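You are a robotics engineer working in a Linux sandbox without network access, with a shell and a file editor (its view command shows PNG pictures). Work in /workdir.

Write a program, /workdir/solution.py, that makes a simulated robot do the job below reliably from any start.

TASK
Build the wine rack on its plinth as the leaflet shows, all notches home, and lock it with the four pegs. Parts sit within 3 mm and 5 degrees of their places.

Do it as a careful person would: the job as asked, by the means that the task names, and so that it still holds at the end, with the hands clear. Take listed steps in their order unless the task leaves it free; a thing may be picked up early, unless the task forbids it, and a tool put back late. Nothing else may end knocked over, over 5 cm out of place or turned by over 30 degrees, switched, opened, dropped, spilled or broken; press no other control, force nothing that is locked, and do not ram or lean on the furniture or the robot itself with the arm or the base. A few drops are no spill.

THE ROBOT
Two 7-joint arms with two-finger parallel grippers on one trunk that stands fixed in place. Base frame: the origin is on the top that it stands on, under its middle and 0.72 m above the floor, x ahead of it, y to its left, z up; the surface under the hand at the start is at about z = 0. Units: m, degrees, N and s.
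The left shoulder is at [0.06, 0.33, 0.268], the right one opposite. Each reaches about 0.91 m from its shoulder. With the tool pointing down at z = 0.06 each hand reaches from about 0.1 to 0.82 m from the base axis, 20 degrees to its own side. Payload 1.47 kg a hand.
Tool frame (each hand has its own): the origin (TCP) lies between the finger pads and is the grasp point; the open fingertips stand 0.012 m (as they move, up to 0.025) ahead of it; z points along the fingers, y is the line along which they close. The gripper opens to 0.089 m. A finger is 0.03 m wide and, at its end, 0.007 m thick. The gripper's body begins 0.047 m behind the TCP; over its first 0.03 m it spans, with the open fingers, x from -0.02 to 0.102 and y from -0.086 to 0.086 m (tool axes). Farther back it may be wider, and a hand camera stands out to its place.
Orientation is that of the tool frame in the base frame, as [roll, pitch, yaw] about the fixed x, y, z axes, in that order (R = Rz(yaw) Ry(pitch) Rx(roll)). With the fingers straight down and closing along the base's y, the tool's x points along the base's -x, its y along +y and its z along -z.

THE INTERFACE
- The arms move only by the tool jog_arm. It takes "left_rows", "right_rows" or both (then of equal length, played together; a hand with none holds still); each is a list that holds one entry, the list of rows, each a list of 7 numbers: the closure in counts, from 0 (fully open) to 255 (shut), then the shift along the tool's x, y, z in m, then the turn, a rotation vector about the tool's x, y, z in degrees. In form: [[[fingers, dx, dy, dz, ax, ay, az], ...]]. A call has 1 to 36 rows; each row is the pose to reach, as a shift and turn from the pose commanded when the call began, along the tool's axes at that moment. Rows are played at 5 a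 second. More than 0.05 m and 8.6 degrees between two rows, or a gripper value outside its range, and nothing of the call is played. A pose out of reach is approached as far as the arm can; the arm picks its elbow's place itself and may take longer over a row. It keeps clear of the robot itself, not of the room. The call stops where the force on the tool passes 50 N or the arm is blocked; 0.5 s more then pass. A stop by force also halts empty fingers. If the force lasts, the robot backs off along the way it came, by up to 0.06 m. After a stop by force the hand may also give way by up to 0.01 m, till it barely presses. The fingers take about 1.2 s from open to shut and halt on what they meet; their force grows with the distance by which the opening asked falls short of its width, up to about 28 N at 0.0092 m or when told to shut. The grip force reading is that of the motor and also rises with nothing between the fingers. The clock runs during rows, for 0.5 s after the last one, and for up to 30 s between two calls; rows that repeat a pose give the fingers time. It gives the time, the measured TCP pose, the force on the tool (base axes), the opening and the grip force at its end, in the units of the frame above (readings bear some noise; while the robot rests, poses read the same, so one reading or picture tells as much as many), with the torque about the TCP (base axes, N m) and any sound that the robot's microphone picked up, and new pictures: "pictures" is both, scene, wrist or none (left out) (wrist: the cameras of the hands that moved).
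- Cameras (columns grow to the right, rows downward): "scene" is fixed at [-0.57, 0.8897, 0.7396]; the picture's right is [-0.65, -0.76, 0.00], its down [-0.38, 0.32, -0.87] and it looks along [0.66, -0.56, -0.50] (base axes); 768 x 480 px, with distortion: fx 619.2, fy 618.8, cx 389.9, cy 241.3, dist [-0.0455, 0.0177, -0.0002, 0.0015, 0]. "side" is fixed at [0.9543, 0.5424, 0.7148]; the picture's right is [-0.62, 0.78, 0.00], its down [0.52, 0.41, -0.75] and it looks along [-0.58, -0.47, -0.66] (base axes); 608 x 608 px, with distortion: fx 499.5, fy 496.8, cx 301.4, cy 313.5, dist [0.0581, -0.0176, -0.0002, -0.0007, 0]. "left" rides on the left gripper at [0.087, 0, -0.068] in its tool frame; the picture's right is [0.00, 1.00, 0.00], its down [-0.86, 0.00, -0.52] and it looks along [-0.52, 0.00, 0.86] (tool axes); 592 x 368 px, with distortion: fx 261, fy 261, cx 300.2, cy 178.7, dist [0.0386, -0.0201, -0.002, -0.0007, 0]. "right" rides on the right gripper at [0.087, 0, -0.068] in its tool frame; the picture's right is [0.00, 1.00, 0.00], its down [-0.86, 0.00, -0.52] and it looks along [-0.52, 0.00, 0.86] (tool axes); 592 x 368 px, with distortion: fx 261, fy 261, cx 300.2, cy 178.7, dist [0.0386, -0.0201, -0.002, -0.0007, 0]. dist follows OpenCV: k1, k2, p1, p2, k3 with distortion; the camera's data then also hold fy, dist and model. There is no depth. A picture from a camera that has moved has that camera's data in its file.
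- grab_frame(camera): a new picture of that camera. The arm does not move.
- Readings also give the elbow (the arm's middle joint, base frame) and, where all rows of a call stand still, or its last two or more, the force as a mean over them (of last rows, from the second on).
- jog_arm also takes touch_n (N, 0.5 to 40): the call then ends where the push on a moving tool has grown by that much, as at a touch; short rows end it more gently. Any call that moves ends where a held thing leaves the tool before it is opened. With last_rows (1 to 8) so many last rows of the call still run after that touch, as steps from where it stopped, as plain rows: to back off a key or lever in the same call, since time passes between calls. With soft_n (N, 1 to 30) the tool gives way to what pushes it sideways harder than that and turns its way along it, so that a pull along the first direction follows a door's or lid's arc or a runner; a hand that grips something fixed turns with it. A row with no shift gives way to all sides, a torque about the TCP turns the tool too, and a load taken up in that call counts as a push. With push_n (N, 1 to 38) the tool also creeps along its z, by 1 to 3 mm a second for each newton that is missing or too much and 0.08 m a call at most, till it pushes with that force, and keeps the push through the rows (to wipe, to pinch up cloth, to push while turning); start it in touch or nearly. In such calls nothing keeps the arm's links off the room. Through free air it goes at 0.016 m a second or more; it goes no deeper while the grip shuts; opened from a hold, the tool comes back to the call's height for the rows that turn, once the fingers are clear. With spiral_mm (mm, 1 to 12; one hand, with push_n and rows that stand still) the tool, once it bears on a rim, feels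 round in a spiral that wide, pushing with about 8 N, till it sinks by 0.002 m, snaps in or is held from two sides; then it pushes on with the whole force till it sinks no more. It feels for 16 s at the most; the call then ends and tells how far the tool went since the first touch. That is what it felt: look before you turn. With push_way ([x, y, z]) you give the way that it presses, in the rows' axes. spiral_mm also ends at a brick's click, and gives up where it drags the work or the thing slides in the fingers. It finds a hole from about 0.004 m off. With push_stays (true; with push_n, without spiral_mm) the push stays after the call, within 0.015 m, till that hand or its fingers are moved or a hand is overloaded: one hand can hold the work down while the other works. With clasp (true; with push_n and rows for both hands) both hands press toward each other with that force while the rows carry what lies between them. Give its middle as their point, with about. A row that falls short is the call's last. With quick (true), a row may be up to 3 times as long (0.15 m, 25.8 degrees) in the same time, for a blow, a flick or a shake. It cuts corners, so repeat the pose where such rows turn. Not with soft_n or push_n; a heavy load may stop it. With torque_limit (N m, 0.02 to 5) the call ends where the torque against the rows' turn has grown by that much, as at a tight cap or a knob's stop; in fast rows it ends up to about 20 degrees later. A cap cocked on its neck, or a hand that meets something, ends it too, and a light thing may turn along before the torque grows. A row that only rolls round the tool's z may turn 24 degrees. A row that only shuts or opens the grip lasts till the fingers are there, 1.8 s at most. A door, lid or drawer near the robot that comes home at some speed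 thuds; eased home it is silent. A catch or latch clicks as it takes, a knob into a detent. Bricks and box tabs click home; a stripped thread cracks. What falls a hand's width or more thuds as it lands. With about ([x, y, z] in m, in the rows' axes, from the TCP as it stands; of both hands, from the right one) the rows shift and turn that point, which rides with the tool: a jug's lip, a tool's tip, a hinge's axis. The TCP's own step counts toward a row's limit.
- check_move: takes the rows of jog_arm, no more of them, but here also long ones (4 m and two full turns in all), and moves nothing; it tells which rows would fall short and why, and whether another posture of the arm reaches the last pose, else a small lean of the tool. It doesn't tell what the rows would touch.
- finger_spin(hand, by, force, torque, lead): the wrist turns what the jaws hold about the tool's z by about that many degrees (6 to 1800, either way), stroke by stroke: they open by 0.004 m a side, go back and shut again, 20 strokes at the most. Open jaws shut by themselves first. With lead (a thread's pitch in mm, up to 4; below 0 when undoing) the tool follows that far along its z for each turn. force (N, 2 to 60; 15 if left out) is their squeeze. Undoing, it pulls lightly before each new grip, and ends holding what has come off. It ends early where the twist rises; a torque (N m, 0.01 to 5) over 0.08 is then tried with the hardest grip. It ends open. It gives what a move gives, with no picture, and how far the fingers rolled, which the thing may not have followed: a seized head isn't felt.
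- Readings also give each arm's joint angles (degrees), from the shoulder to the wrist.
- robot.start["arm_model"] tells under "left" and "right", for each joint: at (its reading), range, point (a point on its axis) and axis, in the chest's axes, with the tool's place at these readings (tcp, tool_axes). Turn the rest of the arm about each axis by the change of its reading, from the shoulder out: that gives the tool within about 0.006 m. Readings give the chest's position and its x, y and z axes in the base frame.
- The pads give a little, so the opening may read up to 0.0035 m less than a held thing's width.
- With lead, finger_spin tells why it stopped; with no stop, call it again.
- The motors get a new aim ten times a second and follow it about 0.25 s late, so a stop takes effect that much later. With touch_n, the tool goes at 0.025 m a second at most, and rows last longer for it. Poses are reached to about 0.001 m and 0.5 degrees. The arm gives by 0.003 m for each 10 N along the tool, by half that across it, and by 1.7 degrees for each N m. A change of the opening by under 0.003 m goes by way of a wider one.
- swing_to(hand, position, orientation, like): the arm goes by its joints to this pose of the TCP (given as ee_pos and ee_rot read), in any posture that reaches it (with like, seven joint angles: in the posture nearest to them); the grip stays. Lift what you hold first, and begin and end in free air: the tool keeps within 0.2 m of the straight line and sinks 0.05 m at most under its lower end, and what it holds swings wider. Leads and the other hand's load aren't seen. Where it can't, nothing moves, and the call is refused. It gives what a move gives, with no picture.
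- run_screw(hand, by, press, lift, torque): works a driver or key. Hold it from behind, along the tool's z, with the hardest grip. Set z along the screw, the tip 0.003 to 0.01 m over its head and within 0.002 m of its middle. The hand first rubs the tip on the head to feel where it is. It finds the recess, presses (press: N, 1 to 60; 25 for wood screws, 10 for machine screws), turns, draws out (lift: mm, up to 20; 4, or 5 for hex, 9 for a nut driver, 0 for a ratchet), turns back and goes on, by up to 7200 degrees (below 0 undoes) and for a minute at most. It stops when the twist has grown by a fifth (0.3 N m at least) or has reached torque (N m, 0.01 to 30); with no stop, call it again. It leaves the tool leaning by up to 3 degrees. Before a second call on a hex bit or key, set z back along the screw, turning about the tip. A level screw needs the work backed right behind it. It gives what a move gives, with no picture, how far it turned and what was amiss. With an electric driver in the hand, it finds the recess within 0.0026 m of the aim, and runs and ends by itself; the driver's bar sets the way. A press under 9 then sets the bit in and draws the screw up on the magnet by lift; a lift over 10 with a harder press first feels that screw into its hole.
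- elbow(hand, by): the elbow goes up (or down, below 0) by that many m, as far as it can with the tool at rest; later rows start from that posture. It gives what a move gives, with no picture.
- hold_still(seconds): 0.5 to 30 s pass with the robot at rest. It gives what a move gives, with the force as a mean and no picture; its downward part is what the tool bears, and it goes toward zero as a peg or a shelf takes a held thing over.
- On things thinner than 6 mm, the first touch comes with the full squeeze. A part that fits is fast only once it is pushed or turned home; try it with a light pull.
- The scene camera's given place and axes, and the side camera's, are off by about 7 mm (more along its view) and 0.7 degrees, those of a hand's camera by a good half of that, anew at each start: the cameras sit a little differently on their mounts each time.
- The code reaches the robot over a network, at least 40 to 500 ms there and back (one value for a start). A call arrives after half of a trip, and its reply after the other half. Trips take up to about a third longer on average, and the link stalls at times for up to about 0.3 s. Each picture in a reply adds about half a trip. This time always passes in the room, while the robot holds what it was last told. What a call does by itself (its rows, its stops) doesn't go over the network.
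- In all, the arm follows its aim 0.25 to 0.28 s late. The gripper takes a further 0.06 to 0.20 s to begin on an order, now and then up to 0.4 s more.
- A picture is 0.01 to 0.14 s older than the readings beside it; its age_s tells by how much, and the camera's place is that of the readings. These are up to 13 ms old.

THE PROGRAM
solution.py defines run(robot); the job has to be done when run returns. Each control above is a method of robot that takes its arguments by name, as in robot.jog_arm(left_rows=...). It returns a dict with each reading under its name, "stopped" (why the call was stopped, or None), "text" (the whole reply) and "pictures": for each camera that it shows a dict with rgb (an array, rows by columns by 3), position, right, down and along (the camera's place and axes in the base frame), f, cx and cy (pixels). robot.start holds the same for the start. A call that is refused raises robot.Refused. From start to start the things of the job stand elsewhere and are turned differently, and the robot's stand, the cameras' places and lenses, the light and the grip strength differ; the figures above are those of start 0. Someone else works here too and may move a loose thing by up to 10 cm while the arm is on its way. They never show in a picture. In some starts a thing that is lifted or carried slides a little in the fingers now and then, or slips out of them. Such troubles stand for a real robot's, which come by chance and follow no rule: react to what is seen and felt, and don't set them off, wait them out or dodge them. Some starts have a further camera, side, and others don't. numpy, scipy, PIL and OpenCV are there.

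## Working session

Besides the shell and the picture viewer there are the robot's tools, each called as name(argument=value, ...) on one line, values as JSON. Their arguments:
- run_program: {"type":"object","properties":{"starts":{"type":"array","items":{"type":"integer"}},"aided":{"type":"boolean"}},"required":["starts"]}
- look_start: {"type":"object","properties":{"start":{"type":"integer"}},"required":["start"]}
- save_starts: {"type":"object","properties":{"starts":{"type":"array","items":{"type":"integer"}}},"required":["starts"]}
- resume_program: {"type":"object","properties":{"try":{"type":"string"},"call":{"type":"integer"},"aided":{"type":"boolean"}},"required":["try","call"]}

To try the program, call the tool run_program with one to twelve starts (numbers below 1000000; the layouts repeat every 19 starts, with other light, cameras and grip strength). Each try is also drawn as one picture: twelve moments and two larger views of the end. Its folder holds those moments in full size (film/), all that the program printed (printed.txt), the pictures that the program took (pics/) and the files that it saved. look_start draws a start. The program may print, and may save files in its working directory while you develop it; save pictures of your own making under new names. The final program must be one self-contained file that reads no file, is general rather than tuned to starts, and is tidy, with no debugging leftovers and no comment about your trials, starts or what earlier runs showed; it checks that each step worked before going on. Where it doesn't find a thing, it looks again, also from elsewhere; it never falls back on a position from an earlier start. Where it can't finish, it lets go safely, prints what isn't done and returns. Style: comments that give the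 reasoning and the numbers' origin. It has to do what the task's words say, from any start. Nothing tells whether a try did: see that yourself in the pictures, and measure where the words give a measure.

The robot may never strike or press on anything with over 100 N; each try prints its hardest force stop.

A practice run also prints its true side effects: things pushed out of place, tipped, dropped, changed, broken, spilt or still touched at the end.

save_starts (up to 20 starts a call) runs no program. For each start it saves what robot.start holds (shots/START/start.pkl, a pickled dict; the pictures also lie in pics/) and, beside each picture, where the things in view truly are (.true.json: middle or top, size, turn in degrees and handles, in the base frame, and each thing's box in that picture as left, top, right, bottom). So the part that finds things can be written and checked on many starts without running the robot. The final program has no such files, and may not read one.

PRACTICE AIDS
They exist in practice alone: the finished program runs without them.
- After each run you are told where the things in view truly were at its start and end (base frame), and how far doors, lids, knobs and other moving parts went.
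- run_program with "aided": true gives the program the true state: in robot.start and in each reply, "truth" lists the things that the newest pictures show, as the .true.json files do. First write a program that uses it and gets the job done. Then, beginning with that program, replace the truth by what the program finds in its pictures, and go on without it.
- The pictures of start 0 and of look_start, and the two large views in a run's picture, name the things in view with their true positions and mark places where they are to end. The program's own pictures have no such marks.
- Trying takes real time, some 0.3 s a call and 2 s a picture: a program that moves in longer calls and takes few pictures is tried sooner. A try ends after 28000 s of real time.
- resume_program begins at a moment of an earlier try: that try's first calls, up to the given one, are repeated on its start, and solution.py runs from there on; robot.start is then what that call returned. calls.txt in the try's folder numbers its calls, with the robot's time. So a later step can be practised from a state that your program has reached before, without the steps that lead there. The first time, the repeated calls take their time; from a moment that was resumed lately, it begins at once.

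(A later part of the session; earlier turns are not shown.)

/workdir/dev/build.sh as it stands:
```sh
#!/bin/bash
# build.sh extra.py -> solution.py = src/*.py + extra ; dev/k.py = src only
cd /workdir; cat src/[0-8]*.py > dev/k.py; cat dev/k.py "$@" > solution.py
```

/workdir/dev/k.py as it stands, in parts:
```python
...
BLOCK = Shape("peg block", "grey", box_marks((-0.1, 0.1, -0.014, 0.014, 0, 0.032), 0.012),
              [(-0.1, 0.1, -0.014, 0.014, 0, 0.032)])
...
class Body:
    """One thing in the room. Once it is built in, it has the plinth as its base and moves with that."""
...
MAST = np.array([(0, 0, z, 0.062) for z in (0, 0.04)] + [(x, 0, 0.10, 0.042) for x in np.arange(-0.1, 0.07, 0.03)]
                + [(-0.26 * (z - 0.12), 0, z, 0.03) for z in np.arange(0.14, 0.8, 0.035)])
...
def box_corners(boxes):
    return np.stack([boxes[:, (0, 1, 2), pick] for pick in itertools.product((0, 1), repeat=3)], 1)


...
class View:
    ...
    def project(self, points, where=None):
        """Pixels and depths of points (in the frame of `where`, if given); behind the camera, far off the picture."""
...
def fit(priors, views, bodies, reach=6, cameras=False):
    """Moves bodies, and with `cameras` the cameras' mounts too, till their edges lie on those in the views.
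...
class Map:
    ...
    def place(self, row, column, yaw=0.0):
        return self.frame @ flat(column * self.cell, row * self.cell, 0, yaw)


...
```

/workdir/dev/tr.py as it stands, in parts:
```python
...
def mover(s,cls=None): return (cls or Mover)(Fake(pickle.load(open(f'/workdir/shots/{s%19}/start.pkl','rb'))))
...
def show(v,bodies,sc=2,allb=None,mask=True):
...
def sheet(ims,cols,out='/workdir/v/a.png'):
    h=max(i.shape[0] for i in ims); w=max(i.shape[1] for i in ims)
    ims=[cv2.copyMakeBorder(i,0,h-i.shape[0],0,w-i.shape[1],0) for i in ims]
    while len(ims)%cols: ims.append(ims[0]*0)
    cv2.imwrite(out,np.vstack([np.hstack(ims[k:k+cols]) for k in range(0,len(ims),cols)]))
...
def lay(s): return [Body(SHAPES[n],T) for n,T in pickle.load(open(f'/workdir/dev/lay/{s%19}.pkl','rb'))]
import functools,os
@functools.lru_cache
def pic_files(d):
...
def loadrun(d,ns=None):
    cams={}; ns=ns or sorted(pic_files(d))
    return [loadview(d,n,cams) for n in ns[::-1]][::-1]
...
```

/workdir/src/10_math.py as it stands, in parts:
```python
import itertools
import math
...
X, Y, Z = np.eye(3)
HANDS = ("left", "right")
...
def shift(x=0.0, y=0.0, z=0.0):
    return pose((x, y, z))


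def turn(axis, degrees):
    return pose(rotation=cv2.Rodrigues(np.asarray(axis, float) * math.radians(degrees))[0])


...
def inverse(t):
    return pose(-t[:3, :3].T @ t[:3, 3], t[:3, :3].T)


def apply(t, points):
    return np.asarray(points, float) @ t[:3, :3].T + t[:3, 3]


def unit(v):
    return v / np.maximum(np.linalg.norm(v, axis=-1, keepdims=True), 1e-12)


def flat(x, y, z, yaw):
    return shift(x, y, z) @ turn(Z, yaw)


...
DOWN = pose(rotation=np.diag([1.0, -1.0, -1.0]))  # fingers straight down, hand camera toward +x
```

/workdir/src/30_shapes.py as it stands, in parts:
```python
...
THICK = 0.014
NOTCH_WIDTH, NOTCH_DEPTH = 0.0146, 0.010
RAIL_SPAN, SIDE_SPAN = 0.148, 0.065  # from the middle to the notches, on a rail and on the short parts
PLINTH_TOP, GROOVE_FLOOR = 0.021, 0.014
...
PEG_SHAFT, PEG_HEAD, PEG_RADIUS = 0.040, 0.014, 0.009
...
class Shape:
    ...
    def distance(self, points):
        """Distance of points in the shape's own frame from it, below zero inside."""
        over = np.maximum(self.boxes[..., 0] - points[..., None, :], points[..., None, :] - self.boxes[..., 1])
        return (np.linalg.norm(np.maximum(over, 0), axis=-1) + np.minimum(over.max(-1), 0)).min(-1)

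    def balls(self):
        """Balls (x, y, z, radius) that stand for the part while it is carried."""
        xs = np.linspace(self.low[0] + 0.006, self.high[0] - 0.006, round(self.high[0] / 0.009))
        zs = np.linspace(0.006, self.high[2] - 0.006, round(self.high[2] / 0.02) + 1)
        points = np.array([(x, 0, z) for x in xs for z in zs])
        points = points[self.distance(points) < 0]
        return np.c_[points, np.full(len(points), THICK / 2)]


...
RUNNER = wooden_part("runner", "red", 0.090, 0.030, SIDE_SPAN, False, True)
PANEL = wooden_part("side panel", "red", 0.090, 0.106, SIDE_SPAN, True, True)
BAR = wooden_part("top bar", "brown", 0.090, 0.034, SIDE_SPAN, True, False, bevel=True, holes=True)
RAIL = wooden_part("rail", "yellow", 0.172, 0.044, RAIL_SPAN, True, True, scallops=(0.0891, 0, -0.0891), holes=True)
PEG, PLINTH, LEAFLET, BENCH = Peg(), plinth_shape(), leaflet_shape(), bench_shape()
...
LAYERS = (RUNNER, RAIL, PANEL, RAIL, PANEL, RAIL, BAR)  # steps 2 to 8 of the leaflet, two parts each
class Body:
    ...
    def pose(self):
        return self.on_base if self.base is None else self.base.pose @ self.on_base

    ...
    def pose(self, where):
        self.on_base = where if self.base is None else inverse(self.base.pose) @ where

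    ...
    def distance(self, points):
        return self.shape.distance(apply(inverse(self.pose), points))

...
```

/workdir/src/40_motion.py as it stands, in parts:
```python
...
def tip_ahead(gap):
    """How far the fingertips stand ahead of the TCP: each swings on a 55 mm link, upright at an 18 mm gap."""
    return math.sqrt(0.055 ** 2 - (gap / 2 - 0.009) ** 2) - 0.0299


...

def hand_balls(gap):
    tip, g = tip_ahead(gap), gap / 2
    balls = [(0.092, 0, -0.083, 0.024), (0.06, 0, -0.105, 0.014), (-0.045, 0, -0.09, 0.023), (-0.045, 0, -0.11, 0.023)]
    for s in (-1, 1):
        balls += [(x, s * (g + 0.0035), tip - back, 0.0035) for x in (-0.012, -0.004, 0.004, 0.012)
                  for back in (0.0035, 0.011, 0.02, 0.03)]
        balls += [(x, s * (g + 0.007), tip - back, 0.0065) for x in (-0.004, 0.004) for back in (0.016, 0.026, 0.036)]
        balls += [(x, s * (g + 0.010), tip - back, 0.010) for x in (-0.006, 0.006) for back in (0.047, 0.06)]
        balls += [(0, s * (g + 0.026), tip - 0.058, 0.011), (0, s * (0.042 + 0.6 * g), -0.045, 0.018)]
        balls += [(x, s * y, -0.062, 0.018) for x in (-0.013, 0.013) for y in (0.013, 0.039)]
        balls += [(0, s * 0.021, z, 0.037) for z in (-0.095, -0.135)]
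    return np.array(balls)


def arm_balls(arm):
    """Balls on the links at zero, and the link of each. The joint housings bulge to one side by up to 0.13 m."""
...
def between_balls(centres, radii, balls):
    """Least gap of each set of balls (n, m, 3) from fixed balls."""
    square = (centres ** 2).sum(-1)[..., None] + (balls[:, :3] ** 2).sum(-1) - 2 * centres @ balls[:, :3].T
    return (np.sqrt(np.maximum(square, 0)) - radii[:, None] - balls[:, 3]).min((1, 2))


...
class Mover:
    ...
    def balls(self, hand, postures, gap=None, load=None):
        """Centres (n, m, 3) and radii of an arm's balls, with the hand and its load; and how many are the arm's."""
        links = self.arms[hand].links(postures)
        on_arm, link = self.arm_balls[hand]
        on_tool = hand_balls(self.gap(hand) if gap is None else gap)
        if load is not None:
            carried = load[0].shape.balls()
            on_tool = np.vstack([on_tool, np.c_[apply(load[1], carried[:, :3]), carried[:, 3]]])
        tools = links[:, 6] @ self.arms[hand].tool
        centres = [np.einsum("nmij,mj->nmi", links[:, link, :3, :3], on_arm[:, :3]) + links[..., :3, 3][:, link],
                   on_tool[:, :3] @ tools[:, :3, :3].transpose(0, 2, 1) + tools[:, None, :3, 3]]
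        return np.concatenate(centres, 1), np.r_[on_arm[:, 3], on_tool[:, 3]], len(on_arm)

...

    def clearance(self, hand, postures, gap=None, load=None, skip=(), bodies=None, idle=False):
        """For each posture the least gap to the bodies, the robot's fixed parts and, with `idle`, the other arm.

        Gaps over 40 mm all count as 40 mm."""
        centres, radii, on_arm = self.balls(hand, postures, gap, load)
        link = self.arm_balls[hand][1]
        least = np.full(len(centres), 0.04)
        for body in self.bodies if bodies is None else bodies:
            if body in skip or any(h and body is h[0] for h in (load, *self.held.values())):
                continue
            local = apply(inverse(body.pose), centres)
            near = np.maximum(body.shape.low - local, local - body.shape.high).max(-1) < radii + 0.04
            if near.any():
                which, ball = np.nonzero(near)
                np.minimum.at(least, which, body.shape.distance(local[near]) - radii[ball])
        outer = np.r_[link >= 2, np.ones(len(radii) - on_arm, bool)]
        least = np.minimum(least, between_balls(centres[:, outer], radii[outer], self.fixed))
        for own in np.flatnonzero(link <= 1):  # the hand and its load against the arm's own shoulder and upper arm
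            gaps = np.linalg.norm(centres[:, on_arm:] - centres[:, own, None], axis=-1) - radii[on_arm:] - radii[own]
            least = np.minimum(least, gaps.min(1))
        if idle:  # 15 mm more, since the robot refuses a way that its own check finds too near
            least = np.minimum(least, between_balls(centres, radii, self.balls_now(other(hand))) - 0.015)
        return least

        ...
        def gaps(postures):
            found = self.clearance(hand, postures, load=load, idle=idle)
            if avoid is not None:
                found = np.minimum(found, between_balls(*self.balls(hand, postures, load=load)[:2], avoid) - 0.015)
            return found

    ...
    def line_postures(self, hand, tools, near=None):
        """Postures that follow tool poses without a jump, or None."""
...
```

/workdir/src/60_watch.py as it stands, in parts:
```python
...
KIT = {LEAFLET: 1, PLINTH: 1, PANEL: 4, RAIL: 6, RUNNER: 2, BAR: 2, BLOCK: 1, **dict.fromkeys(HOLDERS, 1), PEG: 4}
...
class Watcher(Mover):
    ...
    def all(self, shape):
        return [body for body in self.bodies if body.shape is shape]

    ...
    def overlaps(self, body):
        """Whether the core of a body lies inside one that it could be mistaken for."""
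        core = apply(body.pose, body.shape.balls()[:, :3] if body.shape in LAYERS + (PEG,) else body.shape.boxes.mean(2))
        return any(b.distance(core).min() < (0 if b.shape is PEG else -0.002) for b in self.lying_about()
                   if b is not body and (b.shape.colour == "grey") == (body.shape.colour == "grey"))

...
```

View /workdir/v/a.png

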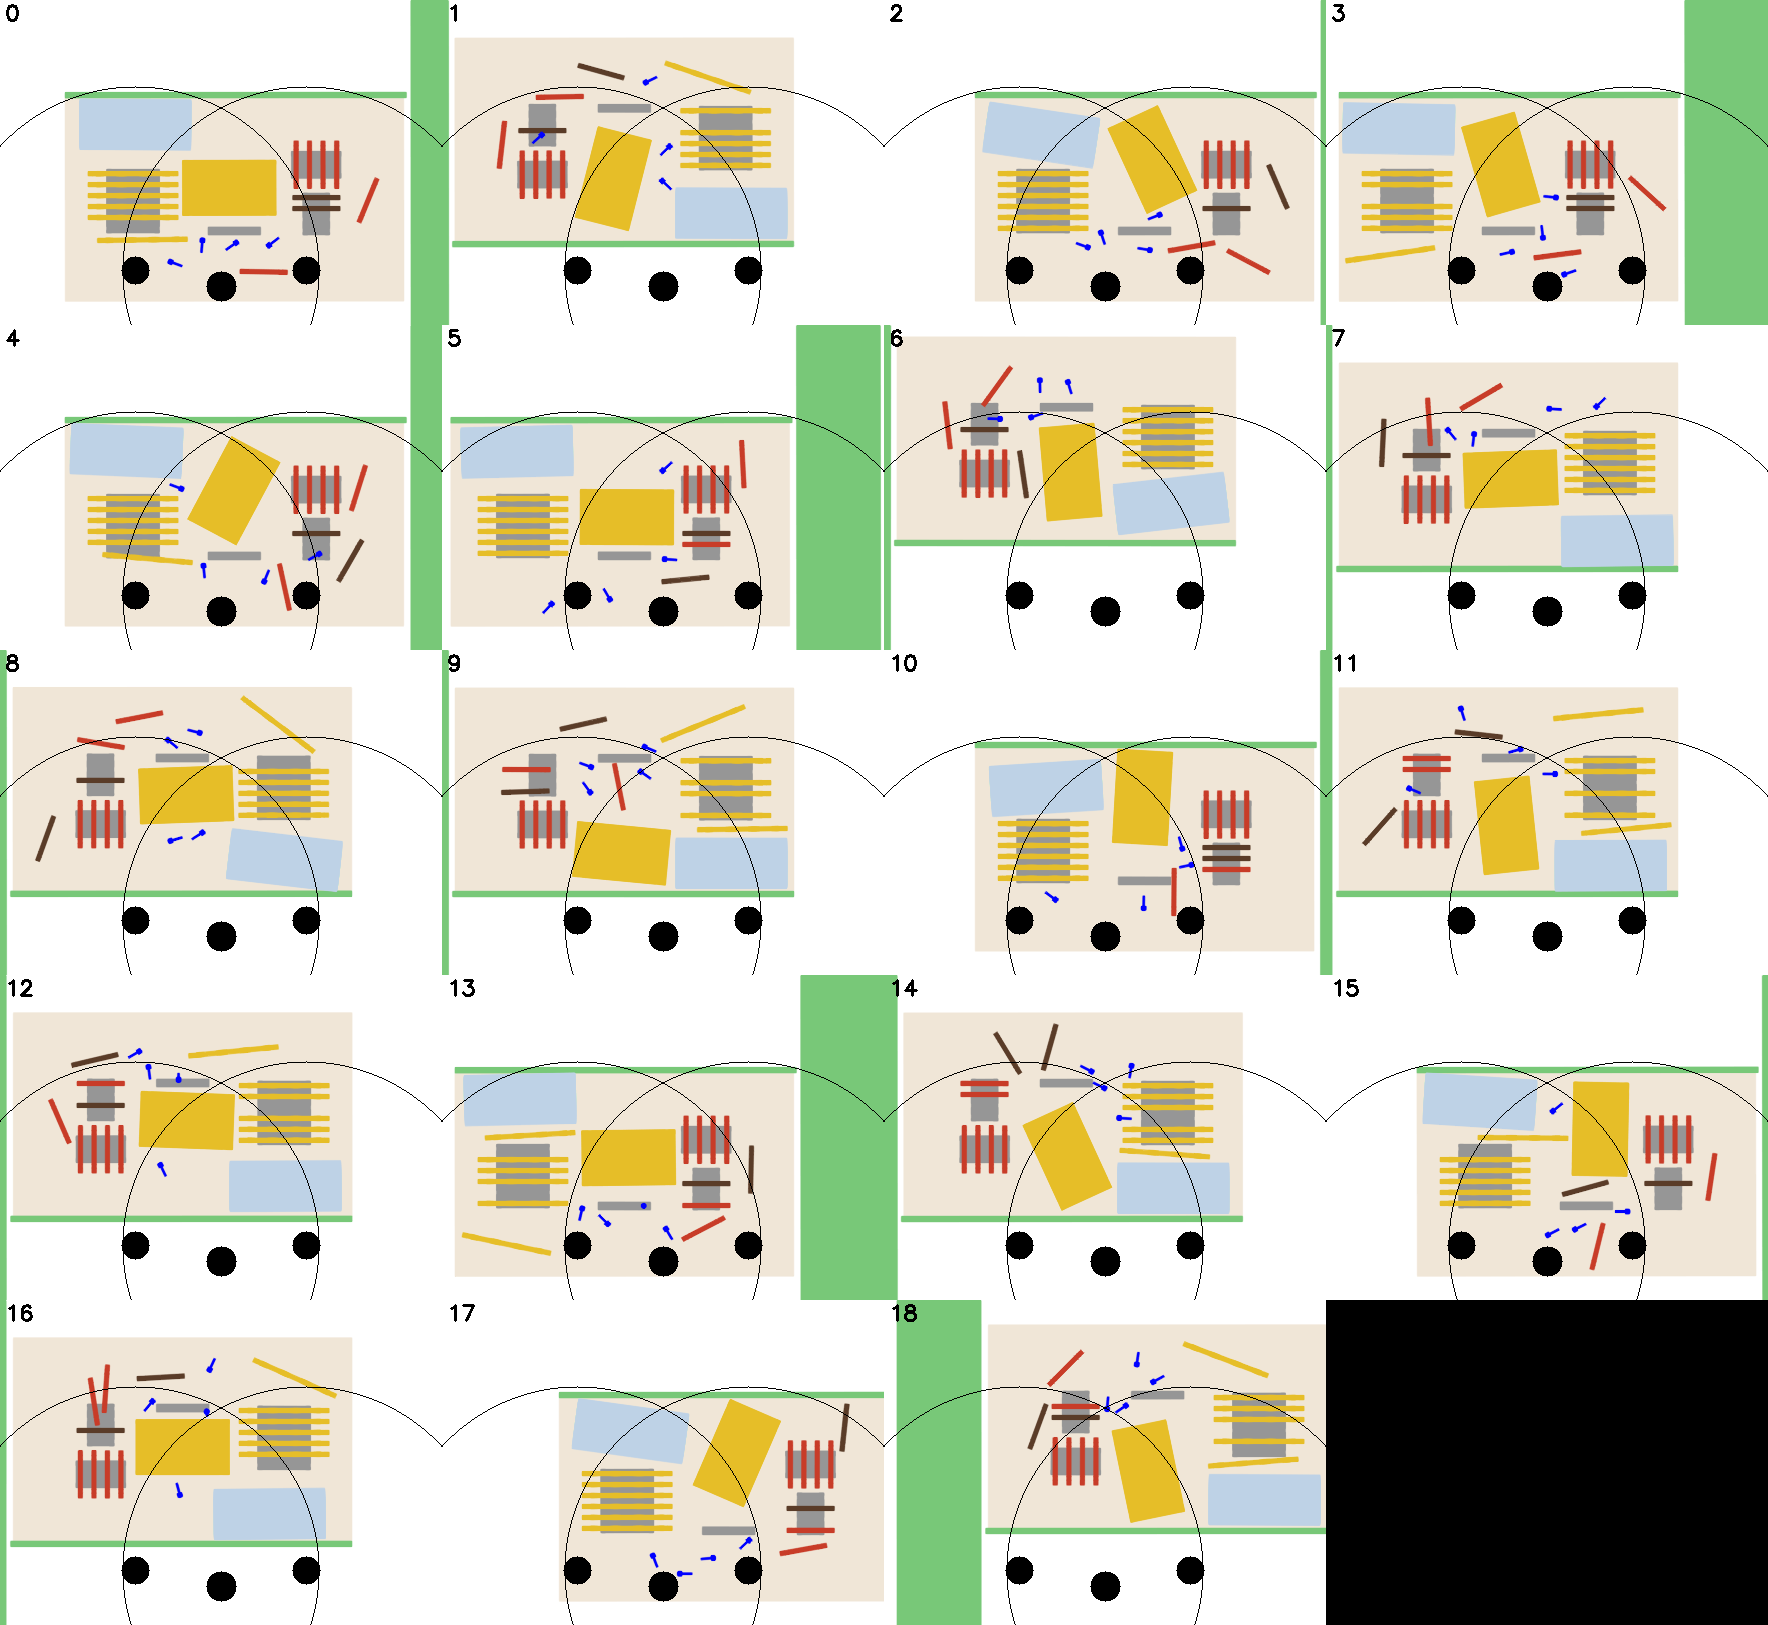

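```bash
cd /workdir; python - <<'E'
s=open('src/40_motion.py').read()
i=s.index('    def clearance(self'); j=s.index('        outer = np.r_')
s=s[:i]+'''    def gaps(self, centres, radii, skip=()):
        """The least gap of each set of balls (n, m, 3) from the bodies and the robot's fixed parts; 40 mm at most."""
        least = np.full(len(centres), 0.04)
        low, high = centres.min((0, 1)), centres.max((0, 1))
        middle, span = (low + high) / 2, np.linalg.norm(high - low) / 2 + radii.max() + 0.04
        for body in self.bodies:
            if body in skip or any(h and body is h[0] for h in self.held.values()):
                continue
            where, shape = body.pose, body.shape
            local = (middle - where[:3, 3]) @ where[:3, :3]
            if np.maximum(shape.low - local, local - shape.high).max() < span:
                local = (centres - where[:3, 3]) @ where[:3, :3]
                which, ball = np.nonzero(np.maximum(shape.low - local, local - shape.high).max(-1) < radii + 0.04)
                np.minimum.at(least, which, shape.distance(local[which, ball]) - radii[ball])
        return least

    def clearance(self, hand, postures, gap=None, load=None, skip=(), idle=False, grow=1.0):
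        """For each posture the least gap to the bodies, the robot's fixed parts and, with `idle`, the other arm."""
        centres, radii, on_arm = self.balls(hand, postures, gap, load)
        link = self.arm_balls[hand][1]
        least = self.gaps(centres, radii * grow, (*skip, load and load[0]))
'''+s[j:]
s=s.replace('''        least = np.minimum(least, between_balls(centres[:, outer], radii[outer], self.fixed))''','''        least = np.minimum(least, between_balls(centres[:, outer], radii[outer] * grow, self.fixed))''')
s=s.replace('''from the bodies and the robot's fixed parts; 40 mm at most."""''','''from the bodies that are in neither hand; 40 mm at most."""''')
s=s.replace('''def hand_balls(gap):
''','''@functools.lru_cache(64)
def hand_balls(gap):
''')
s=s.replace('''            carried = load[0].shape.balls()
''','''            carried = load[0].shape.balls
''')
s=s.replace('''on_tool[:, :3] @ tools[:, :3, :3].transpose(0, 2, 1) + tools[:, None, :3, 3]]''','''apply_all(tools, on_tool[:, :3])]''')
open('src/40_motion.py','w').write(s)
s=open('src/10_math.py').read()
s=s.replace('import itertools','import functools\nimport itertools')
s=s.replace('''def unit(v):''','''def apply_all(poses, points):
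    poses = np.asarray(poses)
    return points @ poses[:, :3, :3].transpose(0, 2, 1) + poses[:, None, :3, 3]


def unit(v):''')
open('src/10_math.py','w').write(s)
s=open('src/30_shapes.py').read()
s=s.replace('    def balls(self):','    @functools.cached_property\n    def balls(self):')
open('src/30_shapes.py','w').write(s)
s=open('src/60_watch.py').read()
s=s.replace('.balls()','.balls')
open('src/60_watch.py','w').write(s)
E
cat > src/70_plan.py <<'E'


# ---------------------------------------------------------------- how to take a thing and where to put it

# `before` and `after` are the tool's pose in the thing's frame before and after the fingers have shut: a thing that
# is gripped askew turns into line with the pads. `gap` is the opening to come with.
Grip = collections.namedtuple("Grip", "cost before after gap")
Pick = collections.namedtuple("Pick", "hand body grip approach back lift rise")
Put = collections.namedtuple("Put", "target postures gap")

PAD = 0.015  # half a finger's width
# How high over a part's lower side the fingertips stay: over the table, and for a runner over its 7 mm groove.
TIP_HEIGHT = {RAIL: 0.005, RUNNER: 0.010, BAR: 0.007, PANEL: 0.073}


def sind(degrees):
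    return math.sin(math.radians(degrees))


def cosd(degrees):
    return math.cos(math.radians(degrees))


@functools.lru_cache(None)
def board_grips(shape, raised):
    """Grips from above on a standing part, the best first.

    Pitch, along the part, lengthens the reach for nothing. Roll does so too, but tips the part toward the hand,
    for which there is little room between the lugs of a holder (`raised`)."""
    places = {0: 0, 0.0445: 1.5, 0.0891: 3, 0.125: 7} if shape is RAIL else {0: 0, 0.016: 0.7, 0.032: 2, 0.048: 6}
    rolls = (0,) if shape is PANEL else (0, 6, 12) if raised else (0, 10, 18, 26, 34)
    grips = []
    for x, roll, pitch, flip, gap in itertools.product(
            {s * x for x in places for s in (-1, 1)}, {s * r for r in rolls for s in (-1, 1)},
            (0, 12, 24, 36, 48, -12, -24, -36), (0, 180), (0.030, 0.023, 0.019)):
        top = shape.boxes[abs(shape.boxes[:, 0].mean(1) - x) <= np.ptp(shape.boxes[:, 0], axis=1) / 2, 2, 1].max()
        opening = gap + 0.02 * abs(sind(roll))
        tips = max(TIP_HEIGHT[shape], top - 0.033, 0.003 + (opening / 2 + 0.007) * abs(sind(roll))) + PAD * abs(sind(pitch))
        if top - tips < 0.011:
            continue
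        pivot = flat(x, 0, (top + tips) / 2, flip)
        hold = shift(z=(tips - top) / 2) @ DOWN @ turn(Y, pitch) @ shift(z=-tip_ahead(THICK))
        cost = places[abs(x)] + (abs(pitch) / 18) ** 1.5 + (pitch < 0) + abs(roll) / 3 + ((0.030 - gap) / 0.006) ** 2
        grips.append(Grip(cost + 0.15 / (top - tips) * 0.2, pivot @ turn(X, roll) @ hold, pivot @ hold, opening))
    return sorted(grips, key=lambda grip: grip.cost)


def peg_grips(peg):
    """Grips across a peg's head, the best first. The tool is turned about the peg and slanted to its axis.

    The lowest corner of the pads goes 6.5 mm below the head's middle, which is 9 mm over the table, and the head
    into the middle of the pad's width at that height. A lying peg may also be taken askew, for the sake of reach."""
    axis, head = peg.pose[:3, 2], apply(peg.pose, 0.006 * Z)
    across = unit(np.cross(Z, axis) + 1e-9 * X)
    frame = pose(head, np.c_[np.cross(across, axis), across, axis])
    grips = []
    for about, slant, skew in itertools.product(range(0, 360, 10 if axis[2] < 0.6 else 30), range(-96, 97, 12),
                                                (0, 15, -15, 30, -30) if axis[2] < 0.4 else (0,)):
        tool = frame @ turn(Z, about) @ DOWN @ turn(Y, slant)
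        roll, pitch = math.degrees(math.asin(tool[2, 1])), math.degrees(math.atan2(tool[2, 0], -tool[2, 2]))
        if abs(roll) > (11 if axis[2] < 0.6 else 40) or abs(pitch) > 52 or (abs(slant) < 36 and axis[2] < 0.6):
            continue
        inward = min(0.0065 / math.tan(2 * math.radians(max(abs(pitch), 1))), PAD)
        corner = np.array([-np.sign(pitch) * PAD, 0, tip_ahead(2 * PEG_RADIUS)])
        in_pad = corner + apply(turn(Y, -pitch), (np.sign(pitch) * inward, 0, -0.0065))
        tool = tool @ shift(*-in_pad)
        askew = shift(*head) @ turn(Z, skew) @ shift(*-head) @ tool
        cost = (abs(pitch) / 15) ** 1.5 + abs(roll) / 4 + abs(skew) / 4
        for gap in (0.034, 0.026):
            grips.append(Grip(cost + 2 * (gap < 0.03), inverse(peg.pose) @ askew, inverse(peg.pose) @ tool, gap))
    return sorted(grips, key=lambda grip: grip.cost)


def layer_slots(layer):
    """The two places of a layer in the plinth's frame. Each joint takes up the depth of two notches."""
    z = GROOVE_FLOOR + sum(shape.high[2] - 2 * NOTCH_DEPTH for shape in LAYERS[:layer])
    return [flat(0, s * SIDE_SPAN, z, 0) if LAYERS[layer] is RAIL else flat(s * RAIL_SPAN, 0, z, 90) for s in (-1, 1)]


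PEG_SLOTS = [slot @ shift(s * SIDE_SPAN, 0, BAR.high[2]) for slot in layer_slots(len(LAYERS) - 1) for s in (-1, 1)]
PEG_RELEASE = 0.016  # a peg is let go this far short of home, when it is through the bar and stands by itself


class Planner(Watcher):
    """Finds grips and postures for taking a thing and putting it somewhere."""

    def snug(self, hand, tools, gap, near=None, skip=()):
        """Postures for tool poses close to things, or None if the arm doesn't reach or the hand doesn't fit.

        All balls are grown by a third, which leaves 1.2 mm at the pads and 17 mm at the arm."""
        balls, arm = hand_balls(gap), self.arms[hand]
        wrists = apply_all(tools, -arm.length * Z[None])[:, 0]
        if np.linalg.norm(wrists - arm.shoulder, axis=1).max() > 0.72:  # 0.645 of arm and 0.076 of the wrist's crank
            return None
        centres, radii = apply_all(tools, balls[:, :3]), balls[:, 3] * 1.33
        if self.gaps(centres, radii, skip).min() < 0 or between_balls(centres, radii, self.fixed).min() < 0:
            return None
        for first in sorted(arm.postures(tools[0]), key=lambda q: abs(q[4]) if near is None else abs(q - near).sum())[:2]:
            postures = self.line_postures(hand, tools, first)
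            if postures is not None and self.clearance(hand, postures, gap, skip=skip, grow=1.33).min() >= 0:
                return postures
        return None

    def plan_pick(self, hand, body, grip):
        """Comes in along the fingers, and lifts till the thing is clear of its neighbours."""
        at, load = body.pose @ grip.before, (body, inverse(grip.after))
        if self.snug(hand, [at], grip.gap) is None:
            return None
        for back in (0.075, 0.11, 0.15):
            approach = self.snug(hand, [at @ shift(z=-d) for d in np.linspace(0, back, round(back / 0.018) + 1)], grip.gap)
            if approach is None:
                return None
            if self.clearance(hand, approach[-1], grip.gap)[0] > 0.02:
                break
        else:
            return None
        outline = apply(body.pose, body.shape.balls[:, :3])
        tops = [apply(b.pose, box_corners(b.shape.boxes))[..., 2].max() for b in self.bodies
                if b is not body and b.base is None and b.shape in KIT and b.shape is not LEAFLET and b.distance(outline).min() < 0.05]
        height = max([0.02] + tops) + 0.035 - outline[:, 2].min()
        inward = unit((self.arms[hand].shoulder - at[:3, 3]) * (1, 1, 0))
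        for rise in (height * Z, height * Z + 0.02 * inward, height * Z - 0.02 * inward, 0.6 * height * Z):
            tools = [shift(*(rise * (share ** 2, share ** 2, share))) @ at for share in np.linspace(0, 1, 6)]
            lift = self.snug(hand, tools[1:], THICK, approach[0], [body])
            if lift is None:
                continue
            carried = self.gaps(apply_all([t @ load[1] for t in tools[1:]], body.shape.balls[:, :3]), body.shape.balls[:, 3], [body])
            if carried.min() > -0.003 and self.clearance(hand, lift[-1], THICK, load)[0] > 0.015:
                return Pick(hand, body, grip, approach[::-1], back, lift, rise)
        return None

    def plan_put(self, hand, load, target, above, near=None):
        """Comes straight down from `above`, opens and leaves along the fingers."""
        body, in_hand = load
        at, width = target @ inverse(in_hand), 2 * PEG_RADIUS if body.shape is PEG else THICK
        down = self.snug(hand, [shift(z=z) @ at for z in (0, above / 2, above)], width, near, [body])
        if down is None or self.clearance(hand, down[-1], width, load)[0] < 0.008:
            return None
        for gap in (width + 0.016, width + 0.008):
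            away = self.snug(hand, [at @ shift(z=-d) for d in (0, 0.03, 0.06)], gap, down[0], [body])
            if away is not None:
                return Put(target, np.vstack([down[::-1], away]), gap)
        return None

    def best_put(self, hand, load, targets, above):
        """Of several places, or turns of one, the one with the most upright hand and the least contorted arm."""
        puts = [put for put in (self.plan_put(hand, load, target, above) for target in targets) if put]
        return min(puts, key=lambda put: strain(put.postures[0]), default=None)

    def picks(self, bodies, hands=HANDS):
        """All ways to take one of some things, the best grips first."""
        options = []
        for body in bodies:
            grips = peg_grips(body) if body.shape is PEG else board_grips(body.shape, body.pose[2, 3] > 0.0045)
            for hand in hands:
                far = np.linalg.norm(body.middle - self.arms[hand].shoulder)
                options += [(grip.cost + far, hand, body, grip) for grip in grips if far < 1.05]
        return [option[1:] for option in sorted(options, key=lambda option: option[0])]

    def plan_move(self, bodies, targets, above, hands=HANDS, worst=np.inf):
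        """A pick of one of the things that one of the targets can be reached with, and that put; or None."""
        puts = {}
        for hand, body, grip in self.picks(bodies, hands):
            if grip.cost > worst:
                break
            key = hand, grip.after.round(4).tobytes()
            if puts.get(key, True) is None:
                continue
            pick = self.plan_pick(hand, body, grip)
            if pick:
                puts[key] = self.best_put(hand, (body, inverse(grip.after)), targets, above)
                if puts[key]:
                    return pick, puts[key]
        return None


def strain(q):
    """How awkward a posture is: a stretched elbow, a rolled forearm, a straight wrist, a last joint near its end."""
    return max(50 - q[3], 0) / 15 + abs(q[4]) / 90 + max(35 - abs(q[5]), 0) / 15 + max(abs(q[6]) - 140, 0) / 20
E
sed -i 's/^import functools/import collections\nimport functools/' src/10_math.py; dev/build.sh; cat > dev/plan_all.py <<'E'
import sys,time; sys.path.insert(0,'dev')
from tr import *
def gd(g):
    T=g.before; return 'c%.1f'%g.cost
for s in map(int,sys.argv[1:]):
    w=mover(s,Planner); w.bodies=lay(s); pl=w.all(PLINTH)[0]; t=time.time(); out=[]
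    for layer in range(8):
        shape=PEG if layer==7 else LAYERS[layer]
        slots=[shift(z=PEG_RELEASE)@x for x in PEG_SLOTS] if layer==7 else layer_slots(layer)
        while slots:
            loose=[b for b in w.all(shape) if b.base is None]
            turns=range(0,360,30) if layer==7 else (0,180)
            r=w.plan_move(loose,[pl.pose@x@turn(Z,a) for x in slots for a in turns],0.045,worst=14)
            if r:
                pick,put=r; b=pick.body; out.append('%s%s%.0f'%(shape.name[0] if shape is not PANEL else 'P',pick.hand[0].upper(),pick.grip.cost))
                i=np.argmin([np.linalg.norm((pl.pose@x-put.target)[:3,3]) for x in slots])
            else:
                best=[next((g.cost for h,bb,g in w.picks([b]) if w.plan_pick(h,bb,g)),-1) for b in loose]
                b=loose[int(np.argmax(best))]; out.append('[%s FAIL %s]'%(b,'%.0f'%max(best))); i=0
            b.base=pl; b.on_base=slots.pop(i)
    print(s,'%.0fs'%(time.time()-t),' '.join(out),flush=True)
E
(timeout 550 python dev/plan_all.py 0 2 4 6 8 10 12 14 16 18 > v/p1.txt 2>&1 &); timeout 550 python dev/plan_all.py 1 3 5 7 9 11 13 15 17; cat v/p1.txt
```

```text
1 11s rL2 rL2 rR2 rR2 PL1 PL1 rR2 rR2 PL1 PL1 rR2 rR6 tL4 tL11 pL0 pR0 pL1 [peg at (0.793, 0.051, 0.007) FAIL -1]
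3 9s rR2 rL4 rL2 rL2 PR1 PL1 rL2 rL2 PR1 PL1 rL2 rL2 tR1 tL1 pL0 pR0 pR1 [peg at (0.053, -0.082, 0.008) FAIL -1]
5 9s rL2 rR4 rL2 rL2 PR1 PR1 rL2 rL2 PR1 PL1 rL2 rL2 tR1 tL1 pL1 pL2 pR4 [peg at (0.015, 0.443, 0.007) FAIL -1]
7 9s rL2 rL4 rR2 rR2 PL1 PL1 rR2 rR2 PL1 PL1 rR2 rR3 tL1 tL1 pL0 pR6 [peg at (0.663, 0.284, 0.007) FAIL -1] [peg at (0.778, -0.026, 0.006) FAIL -1]
9 9s rL2 rL6 rR2 rR2 PL1 PL1 rR2 rR2 PL1 PL1 rR4 rR11 tL1 tL5 pL0 pL0 pL1 pL10
11 11s rL2 rL2 rR2 rR2 PL1 PL1 rR2 rR2 PL1 PL1 rR2 [rail at (0.855, -0.196, 0.022) FAIL 15] tL1 tL5 pR0 pL6 [peg at (0.858, 0.327, 0.007) FAIL -1] [peg at (0.715, 0.122, 0.007) FAIL -1]
13 114s rL2 rR4 rL2 rL2 PR1 PL1 rL2 rL2 PR1 PR3 rL2 rL2 tR1 tL2 pR0 pR5 pR8 [peg at (0.214, 0.076, 0.031) FAIL -1]
15 40s rR2 [runner at (0.058, -0.193, 0.015) FAIL 2] rL2 rR2 PR1 PR1 rL2 rR2 PR1 PR1 rR2 rL3 tR1 tR3 pL0 pR0 pR1 [peg at (0.110, -0.018, 0.007) FAIL -1]
17 13s rR2 rR2 rR2 rR2 PR1 PR1 rR2 rR2 PR1 PR1 rR2 rR2 tR1 tR1 pL1 pL3 [peg at (0.165, -0.315, 0.007) FAIL -1] [peg at (0.049, -0.082, 0.008) FAIL -1]
0 8s rR2 rL2 rL2 rL2 PR1 PR1 rL2 rL2 PR1 PR1 rR2 rL2 tR1 tR1 pL0 pR0 pL0 pR0
2 10s rR2 rR6 rL2 rR2 PR1 PR1 rL2 rR2 PR1 PR1 rL2 rR2 tR1 tR1 pL0 pL0 pL0 [peg at (0.269, -0.191, 0.007) FAIL 15]
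4 7s rR2 rL4 rL2 rL2 PR1 PR1 rL2 rL2 PR1 PR1 rR2 rR2 tR1 tR3 pL0 pL0 pL0 pL1
6 9s rL2 rL6 rR2 rR2 PL1 PL1 rR2 rR2 PL1 PL2 rR2 rR3 tL1 tL3 pL1 [peg at (0.741, 0.424, 0.011) FAIL -1] [peg at (0.870, 0.252, 0.008) FAIL -1] [peg at (0.864, 0.139, 0.007) FAIL -1]
8 9s rL2 rL8 rR2 rR2 PL1 PL1 rR2 rR2 PL1 PL1 rR2 rR4 tL1 tL1 pL0 pR1 [peg at (0.744, 0.191, 0.007) FAIL -1] [peg at (0.788, 0.102, 0.007) FAIL -1]
10 25s rR2 [runner at (0.171, -0.263, 0.015) FAIL 2] rL2 rR2 PR1 PR1 rL2 rR2 PR1 PR1 rL2 rR2 tR1 tR3 pR0 pR0 pL0 pL0
12 15s rL2 rL2 rR2 rR2 PL1 PL1 rR2 rR2 PL1 PL1 rR2 rR13 tL1 tL4 pL0 [peg at (0.729, 0.278, 0.006) FAIL -1] [peg at (0.798, 0.333, 0.007) FAIL -1] [peg at (0.708, 0.165, 0.024) FAIL -1]
14 12s rL2 rL2 rR2 rR2 PL1 PL1 rR2 rR2 PL1 PL1 rR2 rR2 tL2 tL14 pR0 pR0 pR0 pR8
16 16s rL2 rL2 rR2 rR2 PL1 PL1 rR2 rR2 PL1 PL1 rR2 rR4 tL1 tL10 pL0 [peg at (0.667, 0.056, 0.027) FAIL -1] [peg at (0.697, 0.278, 0.006) FAIL -1] [peg at (0.851, 0.038, 0.007) FAIL -1]
18 21s rL2 rL4 rR2 rR2 PL1 PR1 rR2 rR2 PL1 PR1 rR2 rR11 tL1 tL3 pL0 [peg at (0.685, -0.063, 0.007) FAIL -1] [peg at (0.796, -0.200, 0.007) FAIL -1] [peg at (0.873, -0.123, 0.006) FAIL -1]
```

```bash
cd /workdir; cat > dev/plan_pegs.py <<'E'
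import sys,time; sys.path.insert(0,'dev')
from tr import *
def best(w,b): return next(('%s%.0f'%(h[0],g.cost) for h,bb,g in w.picks([b]) if w.plan_pick(h,bb,g)),'--')
for s in map(int,sys.argv[1:]):
    w=mover(s,Planner); B=lay(s); pl=[b for b in B if b.shape is PLINTH][0]; t=time.time(); out=[]
    rack=[Body(sh,pl.pose@x,pl) for i,sh in enumerate(LAYERS) for x in layer_slots(i)]
    for b in [b for b in B if b.shape is PEG]:
        bare=[x for x in B if x.shape not in LAYERS]
        w.bodies=bare+rack; c=best(w,b)
        if c=='--' or int(c[1:])>6:
            w.bodies=B; a=best(w,b); w.bodies=bare; m=best(w,b)
            out.append('(%.0f %.0f) %s/%s/%s'%(*b.middle[:2]*1e3,a,m,c))
    print(s,'%.0fs'%(time.time()-t),'  '.join(out),flush=True)
E
(timeout 550 python dev/plan_pegs.py 0 2 4 6 8 10 12 14 16 18 > v/p1.txt 2>&1 &); timeout 550 python dev/plan_pegs.py 1 3 5 7 9 11 13 15 17; sleep 8; cat v/p1.txt
```

```text
1 3s (793 51) l2/l2/--
3 6s (53 -82) --/--/--
5 5s (15 443) --/--/--
7 4s (663 284) l2/l2/--  (778 -26) l10/l10/--
9 2s (722 55) l6/l6/l10
11 4s (858 327) --/--/--  (715 122) --/--/--
13 80s (185 317) r1/r0/r8  (214 76) --/--/--
15 4s (110 -18) --/--/--
17 7s (165 -315) --/--/--  (49 -82) --/--/--
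0 1s 
2 5s (269 -191) r8/r8/r15
4 2s 
6 5s (741 424) --/--/--  (870 252) --/--/--  (864 139) --/--/--
8 4s (744 191) l0/l0/--  (788 102) l11/l11/--
10 1s 
12 4s (729 278) l0/l0/--  (798 333) l4/l4/--  (708 165) l0/l0/--
14 3s (739 71) l6/l6/r8
16 5s (667 56) l0/l0/--  (697 278) --/--/--  (851 38) l3/l3/--
18 5s (685 -63) r0/r0/--  (796 -200) r2/r2/--  (873 -123) r4/r4/--
```

```bash
cd /workdir; python - <<'E'
s=open('src/70_plan.py').read()
i=s.index('def peg_grips'); j=s.index('def layer_slots')
s=s[:i]+'''def peg_grips(peg):
    """Grips across a peg's head, the best first.

    The lowest corner of the pads goes up to 6.5 mm below the head's middle, which is 8.5 mm over the table, and the
    head into the middle of the pads' width at that height. For the sake of reach or room the pads may close askew,
    on the head's two rims. That is firm enough to carry the peg to a better place."""
    axis, head = peg.pose[:3, 2], apply(peg.pose, 0.006 * Z)
    lying, heading, to_peg = axis[2] < 0.6, math.degrees(math.atan2(axis[1], axis[0])), inverse(peg.pose)
    grips = []
    for yaw, roll in itertools.product(range(0, 360, 12), (0, 7, -7, 13, -13) if lying else (0, 12, -12, 24, -24)):
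        frame = flat(*head, heading + yaw) @ turn(X, roll) @ DOWN
        skew = abs(math.degrees(math.asin(frame[:3, 1] @ axis)))
        if skew > (50 if lying else 6):
            continue
        for pitch, gap in itertools.product((0, 12, 24, 36, 48, -12, -24), (0.034, 0.027)):
            deepest = min(0.0065, 0.007 - lying * (gap / 2 + 0.007) * abs(sind(roll)))
            for depth in (deepest, deepest - 0.0025):
                if depth > 0.002:
                    inward = min(depth / math.tan(2 * math.radians(max(abs(pitch), 1))), PAD)
                    side = np.sign(pitch)
                    tool = frame @ shift(-side * inward, 0, depth) @ turn(Y, pitch) @ shift(side * PAD, 0, -tip_ahead(0.018))
                    cost = (abs(pitch) / 15) ** 1.5 + abs(roll) / 7 + (skew > 6) * (4 + skew / 6) + 2 * (gap < 0.03)
                    grips.append(Grip(cost + 0.02 / depth - 3, to_peg @ tool, to_peg @ tool, gap))
    return sorted(grips, key=lambda grip: grip.cost)


'''+s[j:]
s=s.replace('''            carried = self.gaps(apply_all([t @ load[1] for t in tools[1:]], body.shape.balls[:, :3]), body.shape.balls[:, 3], [body])
''','''            carried = self.gaps(apply_all([t @ load[1] for t in tools[1:]], body.shape.balls[:, :3]), body.shape.balls[:, 3], around)
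''')
s=s.replace('''        inward = unit((self.arms''','''        around = [body] + [b for b in self.all(BLOCK) if body.shape is PEG]  # a peg may stand in a hole of the block
        inward = unit((self.arms''')
open('src/70_plan.py','w').write(s)
E
dev/build.sh; (timeout 550 python dev/plan_pegs.py 0 2 4 6 8 10 12 14 16 18 > v/p1.txt 2>&1 &); timeout 550 python dev/plan_pegs.py 1 3 5 7 9 11 13 15 17; sleep 8; cat v/p1.txt
```

```text
1 4s (793 51) l2/l2/--
3 16s (53 -82) --/--/--
5 2s (15 443) l7/l7/l7
7 5s (663 284) l2/l2/l10  (778 -26) l11/l11/r18
9 2s (722 55) l9/l9/l10
11 10s (858 327) l4/l4/--  (715 122) l18/l18/--
13 2s (185 317) r1/r0/r8
15 26s (110 -18) --/--/--
17 16s (165 -315) r11/r11/r11  (49 -82) --/--/--
0 1s 
2 5s (269 -191) r5/r5/r14
4 1s 
6 8s (741 424) l21/l11/l11  (870 252) l4/l4/--  (864 139) l12/l12/--
8 11s (744 191) l0/l0/l18  (788 102) l9/l9/--
10 1s 
12 9s (729 278) l0/l0/l18  (708 165) l0/l0/--
14 2s (739 71) r8/r8/r8
16 11s (667 56) l0/l0/--  (697 278) l15/l15/--  (851 38) l4/l4/--
18 8s (796 -200) r2/r2/--  (873 -123) r4/r4/--
```

```bash
cd /workdir; rm -f v/a.png; python - <<'E'
import sys; sys.path.insert(0,'dev')
from tr import *
ims=[]
for s,p in ((3,(.053,-.082,.007)),(15,(.110,-.018,.007)),(17,(.049,-.082,.007))):
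    d=glob.glob(f'runs/00[89]_start{s}')[0]; V=loadrun(d); p=np.array(p); B=lay(s)
    def inn(v): 
        q=v.project(np.array([p,(0,0,.1)]))[0]; return (q>10).all() and (q<(580,340)).all()
    ok=[v for v in V if inn(v)]; ok.sort(key=lambda v:np.linalg.norm(v.eye-p))
    for v in ok[:3]:
        im=show(v,[],3,mask=False); px,dp=v.project(MAST[:,:3])
        for a,z,b in zip(px,dp,MAST):
            if z>0.08: cv2.circle(im,tuple((a*3).astype(int).tolist()),int(b[3]*261*3/z),(255,255,0),1)
        c=v.project(np.array([(0.03,-0.02,0.05)]))[0][0]*3
        ims.append(cv2.getRectSubPix(im,(560,500),tuple(map(float,c))))
    while len(ims)%3: ims.append(ims[-1]*0)
sheet(ims,3)
E
```

```text
(no output)
```

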